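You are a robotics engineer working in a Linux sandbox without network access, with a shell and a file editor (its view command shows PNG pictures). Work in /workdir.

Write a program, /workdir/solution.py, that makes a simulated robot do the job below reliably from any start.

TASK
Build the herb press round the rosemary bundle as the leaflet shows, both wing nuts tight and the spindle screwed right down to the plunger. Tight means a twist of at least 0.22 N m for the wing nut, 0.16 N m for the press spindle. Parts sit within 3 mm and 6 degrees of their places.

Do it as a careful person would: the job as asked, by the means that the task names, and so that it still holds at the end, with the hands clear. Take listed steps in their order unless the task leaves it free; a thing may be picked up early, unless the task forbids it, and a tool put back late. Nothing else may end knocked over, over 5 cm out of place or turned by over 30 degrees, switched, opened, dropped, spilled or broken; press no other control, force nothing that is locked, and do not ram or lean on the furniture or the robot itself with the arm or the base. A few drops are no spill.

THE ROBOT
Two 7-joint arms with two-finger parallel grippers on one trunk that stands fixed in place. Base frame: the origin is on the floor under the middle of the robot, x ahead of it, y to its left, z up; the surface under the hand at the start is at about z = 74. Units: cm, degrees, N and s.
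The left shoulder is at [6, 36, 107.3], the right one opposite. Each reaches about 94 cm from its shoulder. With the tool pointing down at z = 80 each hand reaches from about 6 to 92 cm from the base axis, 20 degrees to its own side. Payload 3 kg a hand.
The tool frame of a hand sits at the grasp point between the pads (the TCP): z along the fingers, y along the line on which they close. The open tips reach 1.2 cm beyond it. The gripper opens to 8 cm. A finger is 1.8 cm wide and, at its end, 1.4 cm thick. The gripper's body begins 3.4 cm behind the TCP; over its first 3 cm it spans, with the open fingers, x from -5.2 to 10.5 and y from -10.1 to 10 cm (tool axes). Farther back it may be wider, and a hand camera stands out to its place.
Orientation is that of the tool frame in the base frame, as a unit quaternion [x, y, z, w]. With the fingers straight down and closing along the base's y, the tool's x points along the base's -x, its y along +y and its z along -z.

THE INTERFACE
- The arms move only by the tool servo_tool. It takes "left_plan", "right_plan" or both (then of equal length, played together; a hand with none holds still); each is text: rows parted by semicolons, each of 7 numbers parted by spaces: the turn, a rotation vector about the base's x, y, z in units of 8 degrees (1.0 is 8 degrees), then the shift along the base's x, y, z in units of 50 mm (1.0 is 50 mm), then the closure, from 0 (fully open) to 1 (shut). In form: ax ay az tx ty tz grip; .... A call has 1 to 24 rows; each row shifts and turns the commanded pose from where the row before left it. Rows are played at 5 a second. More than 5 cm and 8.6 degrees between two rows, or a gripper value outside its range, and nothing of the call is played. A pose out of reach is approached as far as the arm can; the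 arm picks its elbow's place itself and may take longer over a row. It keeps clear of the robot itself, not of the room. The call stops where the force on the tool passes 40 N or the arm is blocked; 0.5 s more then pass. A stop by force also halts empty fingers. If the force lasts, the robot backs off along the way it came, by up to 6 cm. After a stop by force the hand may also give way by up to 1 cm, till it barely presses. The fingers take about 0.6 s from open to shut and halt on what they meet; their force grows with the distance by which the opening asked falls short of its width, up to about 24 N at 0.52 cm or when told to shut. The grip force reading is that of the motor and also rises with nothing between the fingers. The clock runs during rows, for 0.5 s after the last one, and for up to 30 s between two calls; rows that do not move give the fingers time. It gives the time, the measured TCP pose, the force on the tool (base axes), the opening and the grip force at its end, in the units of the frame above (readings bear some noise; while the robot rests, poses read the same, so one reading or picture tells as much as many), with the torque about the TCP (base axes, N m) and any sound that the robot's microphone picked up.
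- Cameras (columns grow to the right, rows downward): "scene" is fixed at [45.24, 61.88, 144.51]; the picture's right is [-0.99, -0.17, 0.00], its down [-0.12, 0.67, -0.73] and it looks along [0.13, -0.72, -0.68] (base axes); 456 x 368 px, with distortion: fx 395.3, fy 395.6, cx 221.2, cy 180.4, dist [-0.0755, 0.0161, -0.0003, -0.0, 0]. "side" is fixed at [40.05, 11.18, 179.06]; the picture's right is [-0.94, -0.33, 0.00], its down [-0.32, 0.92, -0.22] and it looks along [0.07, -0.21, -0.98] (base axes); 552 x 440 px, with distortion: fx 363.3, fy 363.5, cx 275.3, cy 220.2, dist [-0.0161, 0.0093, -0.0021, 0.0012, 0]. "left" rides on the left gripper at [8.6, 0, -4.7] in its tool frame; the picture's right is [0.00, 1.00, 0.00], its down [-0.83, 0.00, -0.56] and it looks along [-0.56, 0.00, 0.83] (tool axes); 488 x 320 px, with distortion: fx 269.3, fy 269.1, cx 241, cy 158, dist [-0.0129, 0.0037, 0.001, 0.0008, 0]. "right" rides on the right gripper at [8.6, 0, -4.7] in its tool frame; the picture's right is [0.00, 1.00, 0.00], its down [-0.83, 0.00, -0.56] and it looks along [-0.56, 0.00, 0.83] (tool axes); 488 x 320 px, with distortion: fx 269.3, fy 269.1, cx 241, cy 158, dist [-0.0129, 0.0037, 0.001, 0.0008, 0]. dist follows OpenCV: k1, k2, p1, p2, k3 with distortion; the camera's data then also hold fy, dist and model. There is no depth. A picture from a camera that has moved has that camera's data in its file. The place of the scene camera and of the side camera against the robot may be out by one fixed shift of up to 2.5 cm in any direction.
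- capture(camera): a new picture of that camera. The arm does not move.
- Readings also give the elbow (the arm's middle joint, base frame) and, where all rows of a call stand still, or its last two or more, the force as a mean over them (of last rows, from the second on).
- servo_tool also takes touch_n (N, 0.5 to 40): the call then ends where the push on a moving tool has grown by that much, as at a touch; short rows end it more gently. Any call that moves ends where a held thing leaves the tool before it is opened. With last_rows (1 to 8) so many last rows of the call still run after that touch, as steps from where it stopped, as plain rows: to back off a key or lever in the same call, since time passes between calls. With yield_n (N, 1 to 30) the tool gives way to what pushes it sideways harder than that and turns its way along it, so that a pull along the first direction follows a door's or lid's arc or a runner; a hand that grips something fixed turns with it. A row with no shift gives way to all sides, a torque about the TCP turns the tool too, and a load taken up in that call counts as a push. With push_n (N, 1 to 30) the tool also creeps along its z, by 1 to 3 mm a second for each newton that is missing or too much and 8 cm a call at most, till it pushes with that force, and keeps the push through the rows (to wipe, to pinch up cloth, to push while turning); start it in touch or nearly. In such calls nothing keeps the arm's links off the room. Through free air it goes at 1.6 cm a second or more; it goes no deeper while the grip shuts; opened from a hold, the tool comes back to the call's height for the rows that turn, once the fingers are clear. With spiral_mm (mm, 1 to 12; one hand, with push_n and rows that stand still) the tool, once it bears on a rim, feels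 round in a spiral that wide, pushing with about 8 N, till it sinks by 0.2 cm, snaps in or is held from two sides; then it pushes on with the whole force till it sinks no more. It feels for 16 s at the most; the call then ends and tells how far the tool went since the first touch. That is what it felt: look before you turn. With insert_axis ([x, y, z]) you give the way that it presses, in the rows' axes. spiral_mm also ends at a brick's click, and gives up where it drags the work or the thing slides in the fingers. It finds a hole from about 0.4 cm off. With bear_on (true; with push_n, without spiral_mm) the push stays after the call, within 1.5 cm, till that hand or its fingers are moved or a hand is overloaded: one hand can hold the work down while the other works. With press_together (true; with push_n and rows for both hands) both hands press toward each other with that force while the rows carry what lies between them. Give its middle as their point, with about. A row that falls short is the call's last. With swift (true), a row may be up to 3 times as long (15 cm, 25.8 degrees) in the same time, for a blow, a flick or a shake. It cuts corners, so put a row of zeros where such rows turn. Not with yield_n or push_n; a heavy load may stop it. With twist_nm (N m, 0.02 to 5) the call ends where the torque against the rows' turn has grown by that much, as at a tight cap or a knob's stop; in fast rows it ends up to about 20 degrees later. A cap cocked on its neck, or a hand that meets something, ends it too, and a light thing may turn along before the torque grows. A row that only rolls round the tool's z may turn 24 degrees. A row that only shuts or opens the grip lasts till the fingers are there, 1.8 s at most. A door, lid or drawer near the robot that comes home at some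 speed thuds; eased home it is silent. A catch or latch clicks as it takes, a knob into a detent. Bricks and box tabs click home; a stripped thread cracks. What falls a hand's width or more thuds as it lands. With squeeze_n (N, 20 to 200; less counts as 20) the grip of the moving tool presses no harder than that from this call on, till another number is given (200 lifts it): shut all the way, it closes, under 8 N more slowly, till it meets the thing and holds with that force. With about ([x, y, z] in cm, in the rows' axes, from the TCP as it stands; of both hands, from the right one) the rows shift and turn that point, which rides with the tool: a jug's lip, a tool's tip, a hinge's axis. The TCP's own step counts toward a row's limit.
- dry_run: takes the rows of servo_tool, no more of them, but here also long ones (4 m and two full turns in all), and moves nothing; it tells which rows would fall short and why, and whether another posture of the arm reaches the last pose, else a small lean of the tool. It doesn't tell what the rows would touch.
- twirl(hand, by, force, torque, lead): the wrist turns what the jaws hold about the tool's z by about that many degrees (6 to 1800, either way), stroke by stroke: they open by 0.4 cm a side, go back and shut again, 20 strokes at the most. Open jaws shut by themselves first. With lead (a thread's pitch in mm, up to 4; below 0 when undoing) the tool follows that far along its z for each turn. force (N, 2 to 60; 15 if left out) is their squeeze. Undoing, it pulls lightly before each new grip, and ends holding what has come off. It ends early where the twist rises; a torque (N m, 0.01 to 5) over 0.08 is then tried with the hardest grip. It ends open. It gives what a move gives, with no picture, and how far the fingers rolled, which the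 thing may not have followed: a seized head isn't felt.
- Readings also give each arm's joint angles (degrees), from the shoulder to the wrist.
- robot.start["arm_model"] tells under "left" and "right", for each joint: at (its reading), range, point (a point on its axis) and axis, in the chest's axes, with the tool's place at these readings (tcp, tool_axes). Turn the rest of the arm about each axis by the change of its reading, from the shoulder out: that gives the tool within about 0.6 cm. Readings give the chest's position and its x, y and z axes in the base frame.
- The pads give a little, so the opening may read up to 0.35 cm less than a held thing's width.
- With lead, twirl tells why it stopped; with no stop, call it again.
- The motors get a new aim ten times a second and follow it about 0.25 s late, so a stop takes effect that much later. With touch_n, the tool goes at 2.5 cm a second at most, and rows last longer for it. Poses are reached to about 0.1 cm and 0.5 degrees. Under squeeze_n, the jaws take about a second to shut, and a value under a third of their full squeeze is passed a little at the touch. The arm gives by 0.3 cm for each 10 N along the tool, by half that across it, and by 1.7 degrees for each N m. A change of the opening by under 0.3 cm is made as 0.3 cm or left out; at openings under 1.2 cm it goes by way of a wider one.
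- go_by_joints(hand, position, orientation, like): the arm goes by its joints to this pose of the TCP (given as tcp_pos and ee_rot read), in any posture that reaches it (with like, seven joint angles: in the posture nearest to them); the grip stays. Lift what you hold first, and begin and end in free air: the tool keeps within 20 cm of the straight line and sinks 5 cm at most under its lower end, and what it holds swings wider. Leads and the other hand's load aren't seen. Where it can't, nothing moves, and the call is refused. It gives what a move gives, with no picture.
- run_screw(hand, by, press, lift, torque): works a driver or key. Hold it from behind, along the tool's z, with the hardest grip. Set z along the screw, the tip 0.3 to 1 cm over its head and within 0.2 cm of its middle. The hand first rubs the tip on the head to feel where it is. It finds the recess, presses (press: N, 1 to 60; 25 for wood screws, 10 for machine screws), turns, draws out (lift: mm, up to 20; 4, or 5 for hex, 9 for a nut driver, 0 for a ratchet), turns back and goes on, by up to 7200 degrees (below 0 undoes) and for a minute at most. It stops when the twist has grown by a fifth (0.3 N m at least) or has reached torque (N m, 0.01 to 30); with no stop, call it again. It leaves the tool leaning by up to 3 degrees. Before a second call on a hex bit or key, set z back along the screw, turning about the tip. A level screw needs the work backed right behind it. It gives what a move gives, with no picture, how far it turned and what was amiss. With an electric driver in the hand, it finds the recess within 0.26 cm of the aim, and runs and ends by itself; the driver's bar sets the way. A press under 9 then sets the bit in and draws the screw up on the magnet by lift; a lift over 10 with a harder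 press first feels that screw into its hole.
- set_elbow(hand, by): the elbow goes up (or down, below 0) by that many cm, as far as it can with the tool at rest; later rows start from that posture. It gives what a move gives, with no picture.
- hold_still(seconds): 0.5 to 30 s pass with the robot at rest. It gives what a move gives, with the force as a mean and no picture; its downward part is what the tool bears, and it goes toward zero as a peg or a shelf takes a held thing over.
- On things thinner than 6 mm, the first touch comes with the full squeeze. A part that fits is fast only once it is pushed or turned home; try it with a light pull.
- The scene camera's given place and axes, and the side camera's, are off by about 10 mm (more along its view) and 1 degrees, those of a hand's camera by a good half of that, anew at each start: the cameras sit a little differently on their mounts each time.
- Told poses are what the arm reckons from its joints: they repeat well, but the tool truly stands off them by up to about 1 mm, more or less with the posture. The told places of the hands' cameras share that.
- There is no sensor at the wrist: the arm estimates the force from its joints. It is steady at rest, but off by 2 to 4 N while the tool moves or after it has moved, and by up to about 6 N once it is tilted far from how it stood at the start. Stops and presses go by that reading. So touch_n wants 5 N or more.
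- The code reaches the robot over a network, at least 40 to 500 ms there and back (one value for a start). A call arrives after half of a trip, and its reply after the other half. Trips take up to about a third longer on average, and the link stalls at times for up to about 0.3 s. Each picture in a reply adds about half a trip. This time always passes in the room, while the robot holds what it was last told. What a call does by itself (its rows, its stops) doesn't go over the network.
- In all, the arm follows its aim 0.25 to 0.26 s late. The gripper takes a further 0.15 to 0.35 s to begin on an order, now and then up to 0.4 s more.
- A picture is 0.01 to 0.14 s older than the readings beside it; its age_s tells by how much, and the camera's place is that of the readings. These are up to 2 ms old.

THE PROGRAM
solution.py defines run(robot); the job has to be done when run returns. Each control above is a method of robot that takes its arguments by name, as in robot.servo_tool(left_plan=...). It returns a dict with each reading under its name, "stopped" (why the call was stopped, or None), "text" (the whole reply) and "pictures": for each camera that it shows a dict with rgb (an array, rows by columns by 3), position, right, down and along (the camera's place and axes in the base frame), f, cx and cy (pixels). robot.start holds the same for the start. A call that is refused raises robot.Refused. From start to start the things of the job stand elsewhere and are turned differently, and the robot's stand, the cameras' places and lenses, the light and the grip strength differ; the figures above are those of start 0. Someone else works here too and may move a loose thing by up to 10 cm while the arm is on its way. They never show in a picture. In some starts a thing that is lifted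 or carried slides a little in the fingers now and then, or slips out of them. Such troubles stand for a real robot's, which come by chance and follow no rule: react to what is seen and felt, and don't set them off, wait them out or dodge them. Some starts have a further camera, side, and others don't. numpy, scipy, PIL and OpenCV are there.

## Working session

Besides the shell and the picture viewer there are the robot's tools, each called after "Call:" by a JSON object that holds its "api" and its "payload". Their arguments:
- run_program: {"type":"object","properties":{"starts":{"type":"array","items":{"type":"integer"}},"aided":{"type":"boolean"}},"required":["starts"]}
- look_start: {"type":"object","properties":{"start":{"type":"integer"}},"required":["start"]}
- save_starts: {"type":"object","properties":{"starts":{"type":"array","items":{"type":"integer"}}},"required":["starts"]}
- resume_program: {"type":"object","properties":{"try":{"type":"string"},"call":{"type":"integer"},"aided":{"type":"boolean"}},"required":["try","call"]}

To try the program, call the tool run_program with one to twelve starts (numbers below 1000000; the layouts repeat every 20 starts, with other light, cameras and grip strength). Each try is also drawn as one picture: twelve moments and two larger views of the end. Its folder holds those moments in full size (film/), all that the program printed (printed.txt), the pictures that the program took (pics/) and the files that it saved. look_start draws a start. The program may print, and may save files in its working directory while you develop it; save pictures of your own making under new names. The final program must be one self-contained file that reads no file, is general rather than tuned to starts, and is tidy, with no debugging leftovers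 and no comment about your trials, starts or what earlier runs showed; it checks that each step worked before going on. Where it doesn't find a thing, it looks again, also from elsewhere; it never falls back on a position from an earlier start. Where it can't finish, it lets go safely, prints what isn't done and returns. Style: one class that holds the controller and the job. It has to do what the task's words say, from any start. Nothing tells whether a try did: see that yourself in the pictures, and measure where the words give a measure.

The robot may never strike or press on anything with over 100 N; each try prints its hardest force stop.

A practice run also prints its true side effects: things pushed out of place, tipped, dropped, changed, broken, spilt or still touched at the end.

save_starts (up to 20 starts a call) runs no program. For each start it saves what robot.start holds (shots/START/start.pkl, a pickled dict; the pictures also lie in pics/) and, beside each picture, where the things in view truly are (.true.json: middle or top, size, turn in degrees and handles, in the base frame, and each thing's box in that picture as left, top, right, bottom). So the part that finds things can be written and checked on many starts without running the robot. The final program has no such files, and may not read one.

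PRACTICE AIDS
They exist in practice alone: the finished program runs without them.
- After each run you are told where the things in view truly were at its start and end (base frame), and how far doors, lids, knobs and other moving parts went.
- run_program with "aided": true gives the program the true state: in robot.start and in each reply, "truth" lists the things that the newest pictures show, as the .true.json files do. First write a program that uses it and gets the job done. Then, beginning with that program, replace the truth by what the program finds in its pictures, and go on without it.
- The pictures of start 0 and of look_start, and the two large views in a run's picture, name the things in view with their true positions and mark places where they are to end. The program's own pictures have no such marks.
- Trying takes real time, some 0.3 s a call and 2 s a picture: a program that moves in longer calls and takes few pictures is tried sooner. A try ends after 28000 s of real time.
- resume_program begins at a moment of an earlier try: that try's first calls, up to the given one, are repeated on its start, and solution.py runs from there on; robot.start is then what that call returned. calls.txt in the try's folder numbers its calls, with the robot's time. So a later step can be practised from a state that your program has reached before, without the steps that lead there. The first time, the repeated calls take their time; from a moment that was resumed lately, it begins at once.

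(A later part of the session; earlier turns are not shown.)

```bash
cd /workdir && ls && wc -l src/*.py
```

```text
build.py
dev
dump.py
dv.py
ed.py
lab.py
lab2.py
lg.py
lq.sh
mosaic.py
pics
runs
shots
show.py
solution.py
src
start0
t1.py
t10.py
t11.py
t12.py
t13.py
t14.py
t15.py
t16.py
t17.py
t18.py
t19.py
t2.py
t20.py
t21.py
t22.py
t23.py
t24.py
t25.py
t26.py
t3.py
t4.py
t5.py
t6.py
t7.py
t8.py
t9.py
t9b.py
t_ba.py
t_cal.py
t_dim.py
v
   91 src/10_head.py
  107 src/20_shapes.py
   43 src/25_parts.py
  256 src/30_vision.py
  214 src/35_search.py
  157 src/38_plan.py
  665 src/40_press.py
 1533 total
```

```bash
cd /workdir && sed -n 1,360p src/40_press.py
```

```text
class HerbPress:
    """Finds the parts with the hand cameras and builds the press with both arms."""

    def __init__(self, robot):
        self.robot, self.now = robot, robot.start
        self.aim = {hand: self.measured(hand) for hand in HANDS}
        self.closure = {hand: 0.0 for hand in HANDS}
        self.bias, self.mounts, self.white = {}, {}, {}
        self.parts, self.leaflet = [], np.zeros((0, 3))
        self.load, self.working = None, None
        self.setbacks, self.undone = Counter(), list(ORDER)

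    # Moving

    def call(self, control, **arguments):
        reply = getattr(self.robot, control)(**arguments)
        self.now = {**self.now, **reply}
        return reply

    def measured(self, hand):
        return pose(self.now[f"{hand}_tcp_pos"], Rotation.from_quat(self.now[f"{hand}_ee_rot"]).as_matrix())

    def width(self, hand):
        return self.now[f"{hand}_gripper_width"]

    def play(self, paths, **options):
        """Leads each hand along its poses; tells whether all got to their ends."""
        paths = {hand: [self.aim[hand], *path] for hand, path in paths.items()}
        arrived = True
        for first in range(0, max(map(len, paths.values())) - 1, 24):
            plans = {f"{hand}_plan": plan_text(path[first:first + 25], self.closure[hand]) for hand, path in paths.items()}
            if self.call("servo_tool", **plans, **options)["stopped"]:
                arrived = False
                break
        for hand, path in paths.items():
            seen = self.measured(hand)
            arrived = arrived and np.linalg.norm(seen[:3, 3] - path[-1][:3, 3]) < 0.5
            arrived = arrived and np.linalg.norm(turn_between(seen, path[-1])) < 3
            self.aim[hand] = path[-1] if arrived else seen
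        return arrived

    def move(self, hand, goal, step=4.5, **options):
        return self.play({hand: leg(hand, self.aim[hand], goal, step)}, **options)

    def back_off(self, hand, by=7.0):
        start = self.aim[hand]
        near, far = (shifted(start, out * way_out(start)) for out in (min(by, 3), by))
        return self.play({hand: leg(hand, start, near, 1.0) + leg(hand, near, far, 2.5)})

    def set_jaws(self, hand, opening, **options):
        self.closure[hand] = 1 - opening / 8
        self.call("servo_tool", **{f"{hand}_plan": plan_text([self.aim[hand]] * 2, self.closure[hand])}, **options)

    def room(self, hand, tool, scene):
        """How far the hand at a pose, with its load, stays from everything."""
        shapes = [(np.vstack([HAND_BOXES, finger_boxes(8 * (1 - self.closure[hand]))]), tool)]
        if self.load and self.load.hand == hand:
            shapes.append((self.load.part.boxes, tool @ self.load.held))
        return min(gaps(boxes, at, scene).min() for boxes, at in shapes)

    def travel(self, hand, goal):
        """Goes up, across and down to a pose, no higher than it takes to clear everything."""
        start, scene = self.aim[hand], self.scene()
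        lowest = max(start[2, 3], goal[2, 3])
        for height in np.arange(lowest, max(lowest, 108) + 1, 2.0):
            up, over = (shifted(tool, Z * (height - tool[2, 3])) for tool in (start, goal))
            if all(self.room(hand, tool, scene) > 2.4 for tool in leg(hand, up, over, 2.5, 12)):
                break
        path = leg(hand, start, up, 3) + leg(hand, up, over) + leg(hand, over, goal, 2.5)
        return self.play({hand: path}) or (not self.now["stopped"] and self.move(hand, goal))

    def take_turn(self, hand):
        """Lets one hand work while the other waits at its side of the table."""
        for other in HANDS:
            if other != hand and self.working in (other, None):
                self.travel(other, PARKED[other])
        self.working = hand

    def in_reach(self, hand, *tools):
        """Asks the robot whether the hand can go through the poses."""
        self.take_turn(hand)
        path = [self.aim[hand]]
        for tool in tools:
            path += leg(hand, path[-1], tool, 25, 50)
        reply = self.robot.dry_run(**{f"{hand}_plan": plan_text(path[:25], self.closure[hand])})
        return "fall short" not in reply["text"]

    # Seeing

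    def part(self, kind):
        return next(part for part in self.parts if part.kind == kind)

    def others(self, *parts):
        return [other for other in self.parts if all(other is not part for part in parts)]

    def floors(self):
        return [part for part in self.parts if part.kind in FLOORS]

    def scene(self, *left_out):
        """Points on all that a hand may not touch."""
        parts = self.others(*left_out, self.load and self.load.part)
        clouds = [apply(part.pose, part.cloud) for part in parts] + [self.leaflet]
        return Record(points=np.vstack(clouds), owners=np.repeat(np.arange(len(clouds)), [len(cloud) for cloud in clouds]),
                      floors=[part for part in parts if part.kind in FLOORS])

    def snap(self, hand):
        return make_view(self.call("capture", camera=hand)["pictures"][hand], hand, self.width(hand))

    def correct(self, view):
        view.tool = shifted(view.tool, -self.bias[view.hand])
        view.eye = view.tool @ self.mounts[view.hand]
        describe(view, self.white[view.hand])
        return view

    def look(self, hand):
        """A picture from where the hand stands; the right board, which slides easily, is followed in it."""
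        view = self.correct(self.snap(hand))
        self.aim[hand] = view.tool
        if self.load and self.load.hand == hand:
            self.load.part.pose = view.tool @ self.load.held
        board = self.part("right board")
        trial = changed(board)
        if fit_pose(trial, [view], (0.08, 0.08, 1e-3, 1e-3, 1e-3, 0.3), self.others(board)) > 0.35:
            board.pose = trial.pose
        return view

    def survey(self, take):
        """Pictures of the whole work area from many sides, by both hands at once."""
        self.closure, self.working = dict.fromkeys(HANDS, 0.0), None
        for hand in HANDS:
            self.move(hand, shifted(self.aim[hand], Z * max(100 - self.aim[hand][2, 3], 0)))
        stops = [{hand: hand_down([50, 30 * SIDE[hand], 106]) for hand in HANDS}]
        for numbers in zip(*SURVEY_ORDER.values()):
            stops.append({})
            for hand, (eye, target, right) in zip(HANDS, (SURVEY[k] for k in numbers)):
                mirror = np.array([1, SIDE[hand], 1])
                stops[-1][hand] = camera_pose(eye * mirror, [*target, TABLE] * mirror, right)
        views = []
        for stop in stops:
            count = max(len(leg(hand, self.aim[hand], stop[hand])) for hand in HANDS)
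            self.play({hand: leg(hand, self.aim[hand], stop[hand], count=count) for hand in HANDS})
            views += [take(hand) for hand in HANDS]
        return views

    def first_look(self):
        """Calibrates the hand cameras and finds all parts."""
        offsets = {hand: [] for hand in HANDS}

        def take(hand):
            view = self.snap(hand)
            offsets[hand].append(view.tool[:3, 3] - self.measured(hand)[:3, 3])
            return view

        views, clouds = self.survey(take), []
        for hand in HANDS:
            own = [view for view in views if view.hand == hand]
            self.bias[hand] = np.mean(offsets[hand], axis=0)
            self.mounts[hand], cloud = calibrate(own)
            self.white[hand] = table_white(own)
            clouds.append(cloud - self.bias[hand])
        views = [self.correct(view) for view in views]
        areas = {"base": ((46, -24), (88, 24)), "left board": ((44, 4), (86, 50)), "right board": ((44, -54), (86, -8))}
        for kind, area in areas.items():
            self.parts.append(search(kind, views, area, self.parts, tries=3 if kind == "base" else 2)[0])
        self.part("right board").pose = right_way_round(self.part("right board"), views)
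        fit_mounts(self.parts, views, self.mounts)
        self.leaflet = find_leaflet(np.vstack(clouds), centre(self.part("base"))[0] + 14)
        for board, kinds in (("left board", ("pan", "disc", "bundle", "plunger", "tube")),
                             ("right board", ("sleeve", "sleeve", "crossbar", "spindle", "nut", "nut"))):
            middle = centre(self.part(board))[:2]
            for kind in kinds:
                self.parts.append(search(kind, views, (middle - 18, middle + 18), self.parts)[0])
        fit_mounts([part for part in self.parts if part.score > 0.6], views, self.mounts)
        for part in self.parts:
            self.set_upright(part)
            part.score *= 0.6 if part.kind == "nut" else 1

    def set_upright(self, part, height=None):
        """Takes a part that stands nearly upright to stand quite so, at a height if that is known, and fits it anew."""
        height = TABLE if part.kind in FLOORS else height
        if angle_between(part.pose[:3, 2], Z) < 4.5:
            foot = centre(part) - Z * part.middle[2]
            foot[2] = foot[2] if height is None else height
            part.pose = shifted(frame(foot, Z, part.pose[:3, 0]), -part.pose[:3, :2] @ part.middle[:2])
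            slack = (0.3, 0.3, 0.3 if height is None else 1e-3, 1e-3, 1e-3, 3)
            fit_pose(part, part.views, slack, self.others(part), reaches=(1.5, 1, 1))

    def look_round(self, point, distance):
        """Pictures of a point from three sides."""
        hand = min(HANDS, key=lambda h: np.linalg.norm(point - SHOULDER[h]) - 12 * (h == self.working))
        self.take_turn(hand)
        self.closure[hand] = 0.0
        azimuth, scene, views = bearing(point - SHOULDER[hand]), self.scene(), []
        for side in (-60, 0, 60):
            options = []
            for further, rise, aside in grid((0, 0, 0), (2, 2, 2), 1).astype(int):
                slope, way = np.radians((52, 40, 64)[rise]), heading(azimuth + side + (0, -20, 20)[aside])
                tool = camera_pose(point + (distance + 6 * further) * (Z * np.sin(slope) - way * np.cos(slope)), point)
                options.append((pose_cost(hand, tool, 8, scene) + further + 0.2 * (rise + aside), tool))
            cost, tool = min(options, key=lambda option: option[0])
            if np.isfinite(cost) and self.travel(hand, tool):
                views.append(self.look(hand))
        return views

    def look_closer(self, part, others):
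        """A copy of the part at the pose that suits close pictures of its place best."""
        middle = centre(part)
        views = self.look_round(middle, 14 + 2.2 * part.radius)
        self.follow_press(views)
        points = self.scene(part).points
        top = points[np.linalg.norm(points[:, :2] - middle[:2], axis=1) < 2.5, 2].max(initial=ground(middle[None], self.floors())[0])
        span, step = (2.4, 0.6) if part.radius > 2.6 else (1.5, 0.5)
        spots = grid([*(middle[:2] - span), TABLE], [*(middle[:2] + span), min(top, middle[2] + 2) + 0.5], step)
        choices = [(turn, np.vstack([middle, spots - Z * ((part.cloud - part.middle) @ turn[2]).min()]))
                   for turn in [part.pose[:3, :3], *STANCES[part.kind].all]]
        return changed(best_fit(part, choices, views, others, count=4 if part.radius > 2.6 else 12), views=views)

    def find(self, part):
        """Finds a part whose place is in doubt: from close by, then in the surroundings, then on the whole table."""
        others, middle = self.others(part), np.array([*centre(part)[:2], TABLE + 2])
        best = self.look_closer(part, others)
        for wide in (False, True, True):
            if best.score > FAIR:
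                break
            views = self.survey(self.look) if wide else self.look_round(middle, 36)
            area = WORK_AREA if wide else (middle[:2] - 14, middle[:2] + 14)
            for guess in search(part.kind, views, area, others)[:4]:
                if best.score <= FAIR and guess.score > 0.3:
                    best = max(best, self.look_closer(guess, others), key=lambda trial: trial.score)
        if best.score <= LIKELY:
            raise RuntimeError(f"the {part.kind} can't be found")
        part.pose, part.views, part.score = best.pose, best.views, 1.0
        self.set_upright(part)

    def confirm(self, part, view, slack=(0.3, 0.3, 0.2, 3, 3, 5), height=None):
        """Fits a part to a new view and its earlier ones; tells whether the new view shows it."""
        trial, others = changed(part, views=[view] + part.views[:3]), self.others(part)
        fit_pose(trial, trial.views, slack, others)
        if rate(changed(trial), [view], np.multiply(slack, 0.2), others, reaches=(1.5, 1)) < LIKELY:
            return False
        part.pose, part.views = trial.pose, trial.views
        self.set_upright(part, height)
        return True

    def follow_press(self, views, moved=False):
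        """Follows the base, and with it all that is mounted, in new views."""
        members = [self.part("base")] + [part for part in self.parts if part.mate]
        press, others = joined(members), self.others(*members)
        if sum(len(visible_edges(view, press, others)[0]) for view in views) < 80:
            return
        if moved or fit_pose(press, views, (0.1, 0.1, 1e-3, 1e-3, 1e-3, 0.6), others) < 0.3:
            spots = centre(press) + grid((-10, -10, 0), (10, 10, 0), 0.5)
            choices = [(turn @ press.pose[:3, :3], spots) for turn in spun(3, 3, rolls=range(-24, 25, 3))]
            press = best_fit(press, choices, views, others, (1, 1, 1e-3, 1e-3, 1e-3, 5))
            if press.score < LIKELY:
                return
        change = press.pose @ inverse(members[0].pose)
        for part in members:
            if np.linalg.norm(apply(change, centre(part)) - centre(part)) > 0.15:
                part.views = list(views)
            part.pose = change @ part.pose

    def measure_load(self, view):
        """Finds how the part sits in the fingers, where it may have slid or swung; tells whether it is seen there."""
        part, anyhow = self.load.part, self.load.part.kind in ("nut", "crossbar") and self.load.grip.low
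        best = slid(part, view, [0] if anyhow else np.arange(-1, 2.6, 0.25))
        free = changed(best)
        free.score = fit_pose(free, [view], LOOSE[anyhow], (), view.tool) / FULL_SHARE
        trials = [free] if max(best.score, free.score) > SURE else [free, swung(part, view, anyhow)]
        for trial in trials:
            if best.score < 1 and trial.score > best.score + 0.15 + 0.12 * np.linalg.norm(centre(trial) - centre(best)):
                best = trial
        if best.score > LIKELY and np.linalg.norm(apply(best.pose, part.cloud) - apply(part.pose, part.cloud), axis=1).max() > 0.22:
            part.pose, self.load.held = best.pose, inverse(view.tool) @ best.pose
        return best.score > LIKELY

    # Planning

    def pickups(self, part):
        """The ways to take a part, the best of each grip and hand first."""
        scene, floors, options = self.scene(), self.floors(), []
        for hand in HANDS:
            across = max(-SIDE[hand] * centre(part)[1] - 8, 0) / 4 + 0.3 * (hand != self.working)
            for grip in GRIPS[part.kind]:
                tools = [(yaw, grip_pose(part, grip, yaw, floors)) for yaw in grip.yaws]
                ways = [Record(hand=hand, grip=grip, yaw=yaw, tool=tool,
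                               cost=grip.cost + across + pose_cost(hand, tool, grip.opening, scene)
                               + grip.low * angle_between(tool[:3, 2], -Z) / 25 + self.setbacks[id(part), id(grip)])
                        for yaw, tool in tools]
                options += [way for way in ways if np.isfinite(way.cost)]
        return sorted(options, key=lambda way: way.cost)

    def placements(self, hand, held, opening, target, scene):
        """The ways to bring a part, so held, to a place, the best first."""
        options, turning = [], target.thread is NUT_THREAD
        for yaw in target.yaws:
            tool = goal_pose(target, yaw, target.drop) @ inverse(held)
            roll, unwound = wrist_roll(hand, tool)
            if not turning or (roll > 40 and tool[2, 2] < -0.96):
                cost = pose_cost(hand, tool, target.opening or opening, scene)
                cost += abs(unwound - wrist_roll(hand, self.aim[hand])[1]) / 400
                if np.isfinite(cost) and stretch(hand, shifted(tool, Z * (target.entry + 1.5))) < REACH:
                    options.append(Record(cost=cost, yaw=yaw, tool=tool))
        return sorted(options, key=lambda way: way.cost)

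    def plan(self, part, pickups, target):
        """The best pickup from which the part can go on to the place, or None."""
        scene, onward = self.scene(part), {}
        pickups = [way for way in pickups if not (target and way.grip.rough)]
        for way in pickups:
            key = (way.hand, id(way.grip))
            if key not in onward:
                held = inverse(way.tool) @ part.pose
                onward[key] = self.placements(way.hand, held, way.grip.opening, target, scene) if target else [Record(cost=0)]
        ways = [(way, onward[way.hand, id(way.grip)]) for way in pickups if onward[way.hand, id(way.grip)]]
        for way, ends in sorted(ways, key=lambda pair: pair[0].cost + pair[1][0].cost)[:10]:
            if self.in_reach(way.hand, shifted(way.tool, 7 * way_out(way.tool)), way.tool):
                if not target or any(self.in_reach(way.hand, shifted(end.tool, 5 * Z), end.tool) for end in ends[:3]):
                    return way
        return None

    def stopovers(self, part):
        """Places where a part can be put to be taken anew: upright, or lying the right way for being raised."""
        stand, axis = self.part("right board"), part.pose[:3, 2]
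        if part.kind == "spindle":
            return [place(stand, (8, 3, 3.0), entry=1.3)] + self.handy_spots(part, part.pose)
        if part.kind == "nut":
            corners = [place(stand, (x, y, 4.3), opening=5.0, snug=False) for x in (7.1, 8.9) for y in (2.1, 3.9)]
            return corners + (self.handy_spots(part, frame((0, 0, 0), axis * [1, 1, 0], part.pose[:3, 0])) if axis[2] < 0.7 else [])
        upright = frame((0, 0, 0), Z, part.pose[:3, 0 if abs(part.pose[2, 0]) < 0.7 else 1])
        return [] if part.kind == "sleeve" else self.clear_spots(part, upright)[:3]

    def handy_spots(self, part, like):
        """A few clear spots, with the yaws at which a lying part can well be taken from there to be raised."""
        grip, scene = RAISING_GRIPS.get(part.kind), self.scene(part)

        def handy(at):
            tool = grip_pose(changed(part, pose=at), grip, 0, scene.floors)
            return abs(wrist_roll("right", tool)[0]) < 100 and pose_cost("right", tool, grip.opening, scene) < 1

        spots = self.clear_spots(part, like) if grip and like[2, 2] < 0.7 else []
        spots = (changed(spot, yaws=[yaw for yaw in spot.yaws if handy(goal_pose(spot, yaw))]) for spot in spots)
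        return list(islice((spot for spot in spots if spot.yaws), 3))

    def clear_spots(self, part, like):
        """Places on the boards with room round the part, turned like a pose and then about the upright, the best first."""
        points, turn, yaws, spots = self.scene(part).points, like[:3, :3], range(0, 360, 15), []
        tall = cKDTree(points[points[:, 2] > TABLE + BOARD + 0.2, :2])
        outline = part.cloud[thinned(len(part.cloud), 60)]
        for board in (self.part("left board"), self.part("right board")):
            stance = pose(turn=board.pose[:3, :3].T) @ pose([*(-turn @ part.middle)[:2], -(part.cloud @ turn[2]).min()], turn)
            spreads = np.array([apply(pose(turn=Z * yaw) @ stance, outline) for yaw in yaws])
            for at in grid((-10, -12, BOARD), (10, 12, BOARD), 2.5):
                room = tall.query(apply(board.pose, spreads + at)[..., :2], distance_upper_bound=5)[0].min(axis=1).clip(max=5)
                room *= (np.abs(spreads + at)[..., :2] < board.solids[0].outline.max(axis=0) - 0.3).all(axis=(1, 2))
                free = [yaw for yaw, gap in zip(yaws, room) if gap > 1.5]
                if free:
                    far = np.linalg.norm(apply(board.pose, at) - centre(part)) / 5
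```

```bash
cd /workdir && sed -n 360,720p src/40_press.py
```

```text
                    far = np.linalg.norm(apply(board.pose, at) - centre(part)) / 5
                    spots.append((far - room.max(), place(board, at, 0.3, 0.3, yaws=free, snug=False, stance=stance)))
        return [spot for _, spot in sorted(spots, key=lambda pair: pair[0])]

    # Handling

    def grasp(self, part, way):
        """Looks at a part once more, goes down round it and closes the fingers; tells whether they hold it."""
        hand, grip, expected = way.hand, way.grip, centre(part)
        self.take_turn(hand)
        self.closure[hand] = 1 - grip.opening / 8
        if not self.travel(hand, shifted(way.tool, 7 * way_out(way.tool))):
            return False
        if not self.confirm(part, self.look(hand)):
            part.score = 0
            return False
        if np.linalg.norm(centre(part) - expected) > 0.5:
            return False
        tool = grip_pose(part, grip, way.yaw, self.floors())
        self.move(hand, shifted(tool, 4.5 * way_out(tool)))
        self.move(hand, tool, 0.5, touch_n=9)
        if np.linalg.norm(self.aim[hand][:3, 3] - tool[:3, 3]) < 0.35:
            self.set_jaws(hand, 0, squeeze_n=20 if part.kind == "bundle" else 200)
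            if grip.widths[0] < self.width(hand) < grip.widths[1]:
                self.load = Record(part=part, hand=hand, grip=grip, held=inverse(tool) @ part.pose, taken=tool)
                return True
            self.set_jaws(hand, grip.opening)
        self.back_off(hand)
        self.setbacks[id(part), id(grip)] += 1
        part.score = 0
        return False

    def holding(self):
        """Tells whether the load is still in the fingers; if it isn't, its place is in doubt."""
        load = self.load
        if load and (self.width(load.hand) < load.grip.widths[0] or self.now[f"{load.hand}_finger_force"] < 6):
            load.part.pose, load.part.score, self.load = self.aim[load.hand] @ load.held, 0, None
        return self.load is not None

    def pick(self, part, way):
        if not self.grasp(part, way):
            return False
        self.back_off(way.hand, 6)
        if self.holding():
            self.measure_load(self.look(way.hand))
        return self.holding()

    def lower(self, hand, bottom, entry):
        """Goes straight down to just below a height or to a touch, slowly where one is expected."""
        start, heights = self.aim[hand], [self.aim[hand][2, 3]]
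        while heights[-1] > bottom - 0.15:
            wary = min(abs(heights[-1] - entry), abs(heights[-1] - bottom)) < 0.8
            heights.append(max(heights[-1] - (0.15 if wary else 0.45), bottom - 0.15))
        self.play({hand: [shifted(start, Z * (z - start[2, 3])) for z in heights[1:]]}, touch_n=6)
        self.aim[hand] = shifted(start, Z * (self.measured(hand)[2, 3] - start[2, 3]))

    def insert(self, hand, tool, target, taps):
        """Lowers the load into its place, tapping round for the opening where it meets a rim; tells whether it went in."""
        bottom, entry = tool[2, 3], tool[2, 3] - target.drop + target.entry
        enough = max(bottom + (0.25 if target.snug else 0.6), entry - 0.6)
        for aside in taps:
            self.move(hand, shifted(tool, aside + Z * (entry + 0.6 - bottom)), 0.4, touch_n=8)
            for _ in range(2):
                if self.holding() and self.aim[hand][2, 3] > bottom + 0.25:
                    self.lower(hand, bottom - (0.4 if target.thread else 0), entry)
            if not self.holding() or not enough < self.aim[hand][2, 3] < entry + 0.4:
                break
        return self.holding() and self.aim[hand][2, 3] <= enough

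    def put(self, target):
        """Brings the load to a place and lowers it there; tells whether it arrived. The fingers stay shut."""
        hand, part, hover = self.load.hand, self.load.part, Z * (target.entry - target.drop + 2.5)
        for attempt in range(4):
            ways = self.placements(hand, self.load.held, self.load.grip.opening, target, self.scene())
            way = next((way for way in ways[:6] if self.in_reach(hand, shifted(way.tool, hover), way.tool)), None)
            if not way:
                return False
            arrived = self.travel(hand, shifted(way.tool, hover))
            view = self.look(hand)
            if not self.holding() or not self.measure_load(view):
                return False
            self.follow_press([view])
            if attempt and target.mate.mate:
                self.confirm(target.mate, view, (0.1, 0.1, 1e-3, 1e-3, 1e-3, 0.3), target.mate.pose[2, 3])
            tool = goal_pose(target, way.yaw, target.drop) @ inverse(self.load.held)
            if arrived and np.linalg.norm(tool[:3, 3] - way.tool[:3, 3]) < 1.8 and np.linalg.norm(turn_between(tool, way.tool)) < 8:
                self.move(hand, shifted(tool, hover), 0.6)
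                if self.insert(hand, tool, target, TAPS[:5 if attempt and target.snug else 1]):
                    part.pose, part.views = goal_pose(target, way.yaw), []
                    return True
                if not self.holding():
                    return False
                self.move(hand, shifted(self.aim[hand], Z * max(tool[2, 3] + hover[2] - self.aim[hand][2, 3], 1)), 1.0)
        return False

    def let_go(self, target):
        """Opens the fingers, draws back and looks whether the part has stayed."""
        hand, part = self.load.hand, self.load.part
        self.set_jaws(hand, target.opening or self.load.grip.opening)
        self.load = None
        self.back_off(hand)
        self.closure[hand] = 0.0
        self.set_jaws(hand, 8)
        view = self.look(hand)
        self.follow_press([view])
        part.score = 1.0 if self.confirm(part, view, (0.15, 0.15, 0.15, 3, 3, 8)) else 0.0

    def set_down(self):
        """Puts the load on a clear spot: at a stopover if that can be done, else turned as it hangs, else by touch alone."""
        hand, part = self.load.hand, self.load.part
        part.pose = shifted(self.load.taken, (self.aim[hand] - self.load.taken)[:3, 3]) @ self.load.held
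        spots = self.handy_spots(part, part.pose) + self.clear_spots(part, part.pose)[:3]
        for target in ([] if self.load.grip.rough else self.stopovers(part)) + spots:
            if self.holding() and self.put(target):
                self.let_go(target)
        if self.holding():
            spot = goal_pose(spots[0])[:3, 3] if spots else centre(self.part(f"{hand} board"))
            self.travel(hand, hand_down(spot + Z * (2 * part.radius + 2), swing_twist(self.aim[hand])[1]))
            self.lower(hand, spot[2] + 1.4, spot[2] + 2.5)
            self.set_jaws(hand, self.load.grip.opening)
            part.pose, part.score, self.load = self.aim[hand] @ self.load.held, 0, None
            self.back_off(hand)

    def is_at(self, part, target):
        """Tells whether a part sits in its place; one on a thread may still lean, or may have gone down some way."""
        goal = goal_pose(target)
        aside, above = np.linalg.norm((part.pose - goal)[:2, 3]), (part.pose - goal)[2, 3]
        lean = angle_between(part.pose[:3, 2], Z)
        if target.thread:
            return aside < 0.6 and lean < 15 and -0.4 - target.thread.depth < above < 0.5
        askew = min(abs(wrap(bearing(part.pose[:, 0]) - bearing(goal[:, 0]) - yaw)) for yaw in target.yaws)
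        return aside < 0.3 and lean < 5 and -0.4 < above < 0.3 and askew < 8

    def carry(self, part, target):
        """Takes a part to its place, or to a stopover where it can't go there at once."""
        pickups = self.pickups(part)
        for goal in [target, *self.stopovers(part), None]:
            way = self.plan(part, pickups, goal)
            if way:
                break
        else:
            raise RuntimeError(f"no hand can get at the {part.kind}")
        if not self.pick(part, way):
            return
        if goal and self.put(goal):
            if goal.thread is not NUT_THREAD:
                self.let_go(goal)
        elif self.holding():
            self.set_down()

    def install(self, part, target):
        """Works on a part until it sits in its place, and is seated and tight if it has a thread."""
        tight, depth = not target.thread, target.thread.depth if target.thread else 0
        for _ in range(14):
            if part.score < SURE:
                self.find(part)
            goal = goal_pose(target, above=-depth)
            if not self.is_at(part, target):
                self.carry(part, target)
            elif not tight or (part.pose - goal)[2, 3] > 0.3:
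                tight = self.screw_down(part, target)
            else:
                part.mate = target.mate
                self.set_upright(part, goal[2, 3])
                off = (goal - part.pose)[:3, 3] * [1, 1, 0]
                part.pose = shifted(part.pose, unit(off) * min(np.linalg.norm(off), 0.12))
                return
        raise RuntimeError(f"the {part.kind} won't go into its place")

    def stroke(self, thread, angle, step, **options):
        """Turns the load clockwise by an angle, or to where the wrist's range ends; tells whether nothing stopped it."""
        hand, part = self.load.hand, self.load.part
        start, axis = self.aim[hand], part.pose[:3, 3]
        angle = np.clip(wrist_roll(hand, start)[0] + ROLL - 5, 0, angle)
        angles = np.linspace(0, angle, int(angle / step) + 2)[1:]
        self.play({hand: [shifted(turned(start, -Z * a, axis), -Z * 1.3 * thread.pitch * a / 360) for a in angles]}, **options)
        angle = wrist_roll(hand, start)[0] - wrist_roll(hand, self.aim[hand])[0]
        part.pose = shifted(part.pose, -Z * thread.pitch * angle / 360)
        return not self.now["stopped"]

    def wrench(self, hand):
        """The force on a hand, and the torque about the upright."""
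        return np.array([*self.now[f"{hand}_ft_force"], self.now[f"{hand}_moment"][2]])

    def screw_down(self, part, target):
        """Screws a part down, stroke by stroke; tells whether it has borne well over the twist asked."""
        thread, seated, tight = target.thread, goal_pose(target)[2, 3] - target.thread.depth, False
        if not self.load:
            way = self.plan(part, [way for way in self.pickups(part) if way.grip.lean == 0], None)
            if not way or not self.grasp(part, way):
                return False
        hand, height = self.load.hand, self.load.grip.tool[2, 3]
        self.move(hand, hand_down(part.pose[:3, 3] + Z * height, swing_twist(self.aim[hand])[1]), 0.3)
        idle = self.wrench(hand)
        for count in range(int(3 * thread.depth / thread.pitch) + 8):
            fast = count > 0 and part.pose[2, 3] - seated > 0.7 * thread.pitch + 0.1 + 0.1 * thread.depth
            if not self.stroke(thread, 360, 20 if fast else 8, twist_nm=0.55 if fast else thread.torque + 0.2):
                for _ in range(6):
                    self.stroke(thread, 5, 8)
                    if (self.wrench(hand) - idle)[3] > thread.torque + 0.25:
                        break
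            if not self.holding():
                break
            strained = self.wrench(hand)
            self.set_jaws(hand, thread.opening)
            strain = strained - self.wrench(hand)
            tight = strain[3] > thread.torque + 0.12
            if tight:
                break
            part.pose = shifted(part.pose, [*np.clip(0.012 * strain[:2], -0.15, 0.15), max(seated - part.pose[2, 3], 0)])
            roll, yaw = wrist_roll(hand, self.aim[hand])
            back = 0 if roll > 45 - ROLL else (ROLL - roll) // thread.flats * thread.flats
            level = hand_down(part.pose[:3, 3] + Z * height, yaw)
            self.play({hand: [level] + [turned(level, Z * a, level[:3, 3]) for a in np.linspace(0, back, int(back / 23) + 2)[1:]]})
            idle = self.wrench(hand)
            self.set_jaws(hand, 0)
        self.set_jaws(hand, thread.opening)
        self.load, part.score = None, 0
        self.back_off(hand)
        return tight

    def wanted_shift(self):
        """The best free slide of the base: the left hand has to reach its middle, the right one both rods and the last parts."""
        base = self.part("base")
        spots = [("left", base.pose[:3, 3])] + [("right", apply(base.pose, X * x)) for x in (-ROD_SPREAD, ROD_SPREAD)]
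        scene, outline = self.scene(base), apply(base.pose, base.solids[0].points)
        front = min(apply(board.pose, board.cloud)[:, 0].min() for board in self.others(base) if board.kind in FLOORS)
        bar = apply(base.pose, np.outer(np.linspace(-9, 9, 7), X))
        late = np.array([centre(part) for part in self.parts if part.kind in ("nut", "spindle", "crossbar")])

        def drawback(shift):
            excess = max(np.linalg.norm((spot + shift - SHOULDER[hand])[:2]) for hand, spot in spots) - 77
            crowding = 14 - np.linalg.norm(late[:, None] - bar - shift, axis=2).min()
            return 4 * max(excess, 0) + 1.5 * max(crowding, 0) + np.linalg.norm(shift)

        nearest = gaps(base.boxes[:1], base.pose, scene)[:-1]
        for shift in sorted(grid((-20, -10, 0), (0, 10, 0), 1), key=drawback):
            path = [shifted(base.pose, shift * share) for share in np.linspace(0, 1, 6)[1:]]
            if outline[:, 0].min() + shift[0] > front or shift[0] == 0:
                if all((gaps(base.boxes[:1], at, scene)[:-1] >= np.minimum(nearest - 0.01, 1.0)).all() for at in path):
                    return shift
        return np.zeros(3)

    def bring_base_near(self):
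        """Slides the base, pinched by its ring, to where both hands can work on it."""
        base = self.part("base")
        for _ in range(4):
            if base.score < LIKELY:
                self.find(base)
            shift, scene = self.wanted_shift(), self.scene(base)
            if np.linalg.norm(shift) < 1.5:
                return
            shift = shift + unit(shift)
            ways = [way for way in self.pickups(base)
                    if all(np.isfinite(pose_cost(way.hand, shifted(way.tool, shift * share), 2, scene)) for share in (0.33, 0.66, 1))]
            way = self.plan(base, ways, None)
            if way and self.grasp(base, way):
                hand, start = way.hand, self.aim[way.hand]
                self.play({hand: [shifted(start, Z * 0.1)] + leg(hand, shifted(start, Z * 0.1), shifted(start, shift + Z * 0.1), 0.8)})
                base.pose, self.load = shifted(base.pose, (self.aim[hand] - start)[:3, 3] * [1, 1, 0]), None
                self.set_jaws(hand, 2)
                self.back_off(hand)
                self.follow_press(self.look_round(base.pose[:3, 3] + 4 * Z, 30), moved=True)

    # The job

    def places(self):
        """Where the parts go, in the leaflet's order."""
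        base, part, rods = self.part("base"), self.part, (-ROD_SPREAD, ROD_SPREAD)
        return [place(base, (0, 0, 1.6), entry=0.5),
                place(part("pan"), (0, 0, 0.4), entry=1.1, drop=0.3, opening=6.5),
                place(part("disc"), (0, 0, 1.2), entry=0.9, opening=6.6),
                place(part("tube"), (0, 0, 0), entry=6, drop=3.7),
                place(part("tube"), (0, 0, 5), entry=1, drop=0.1),
                *[place(base, (x, 0, 1.6), entry=13.4, drop=1.8) for x in rods],
                place(base, (0, 0, 12.6), entry=2.4, yaws=BOTH_WAYS),
                *[place(base, (x, 0, 14.8), entry=0.2, thread=NUT_THREAD) for x in rods],
                place(part("crossbar"), (0, 0, 1.6), entry=0.2, thread=SPINDLE_THREAD)]

    def build(self):
        self.first_look()
        self.bring_base_near()
        for kind, target in zip(ORDER, self.places()):
            loose = [part for part in self.parts if part.kind == kind and not part.mate]
            self.install(max(loose, key=lambda part: part.score + 0.2 * part.pose[2, 2]), target)
            self.undone.pop(0)

    def finish(self):
        """Puts any load down and takes both hands away."""
        if self.holding():
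            self.set_down()
        for hand in HANDS:
            self.travel(hand, PARKED[hand])


def run(robot):
    press = HerbPress(robot)
    for stage in (press.build, press.finish):
        try:
            stage()
        except Exception as trouble:
            print(f"Stopped: {trouble}.")
    if press.undone:
        print(f"Not fitted: {', '.join(press.undone)}.")
    else:
        print("The press is built, with both wing nuts and the spindle tight.")
```

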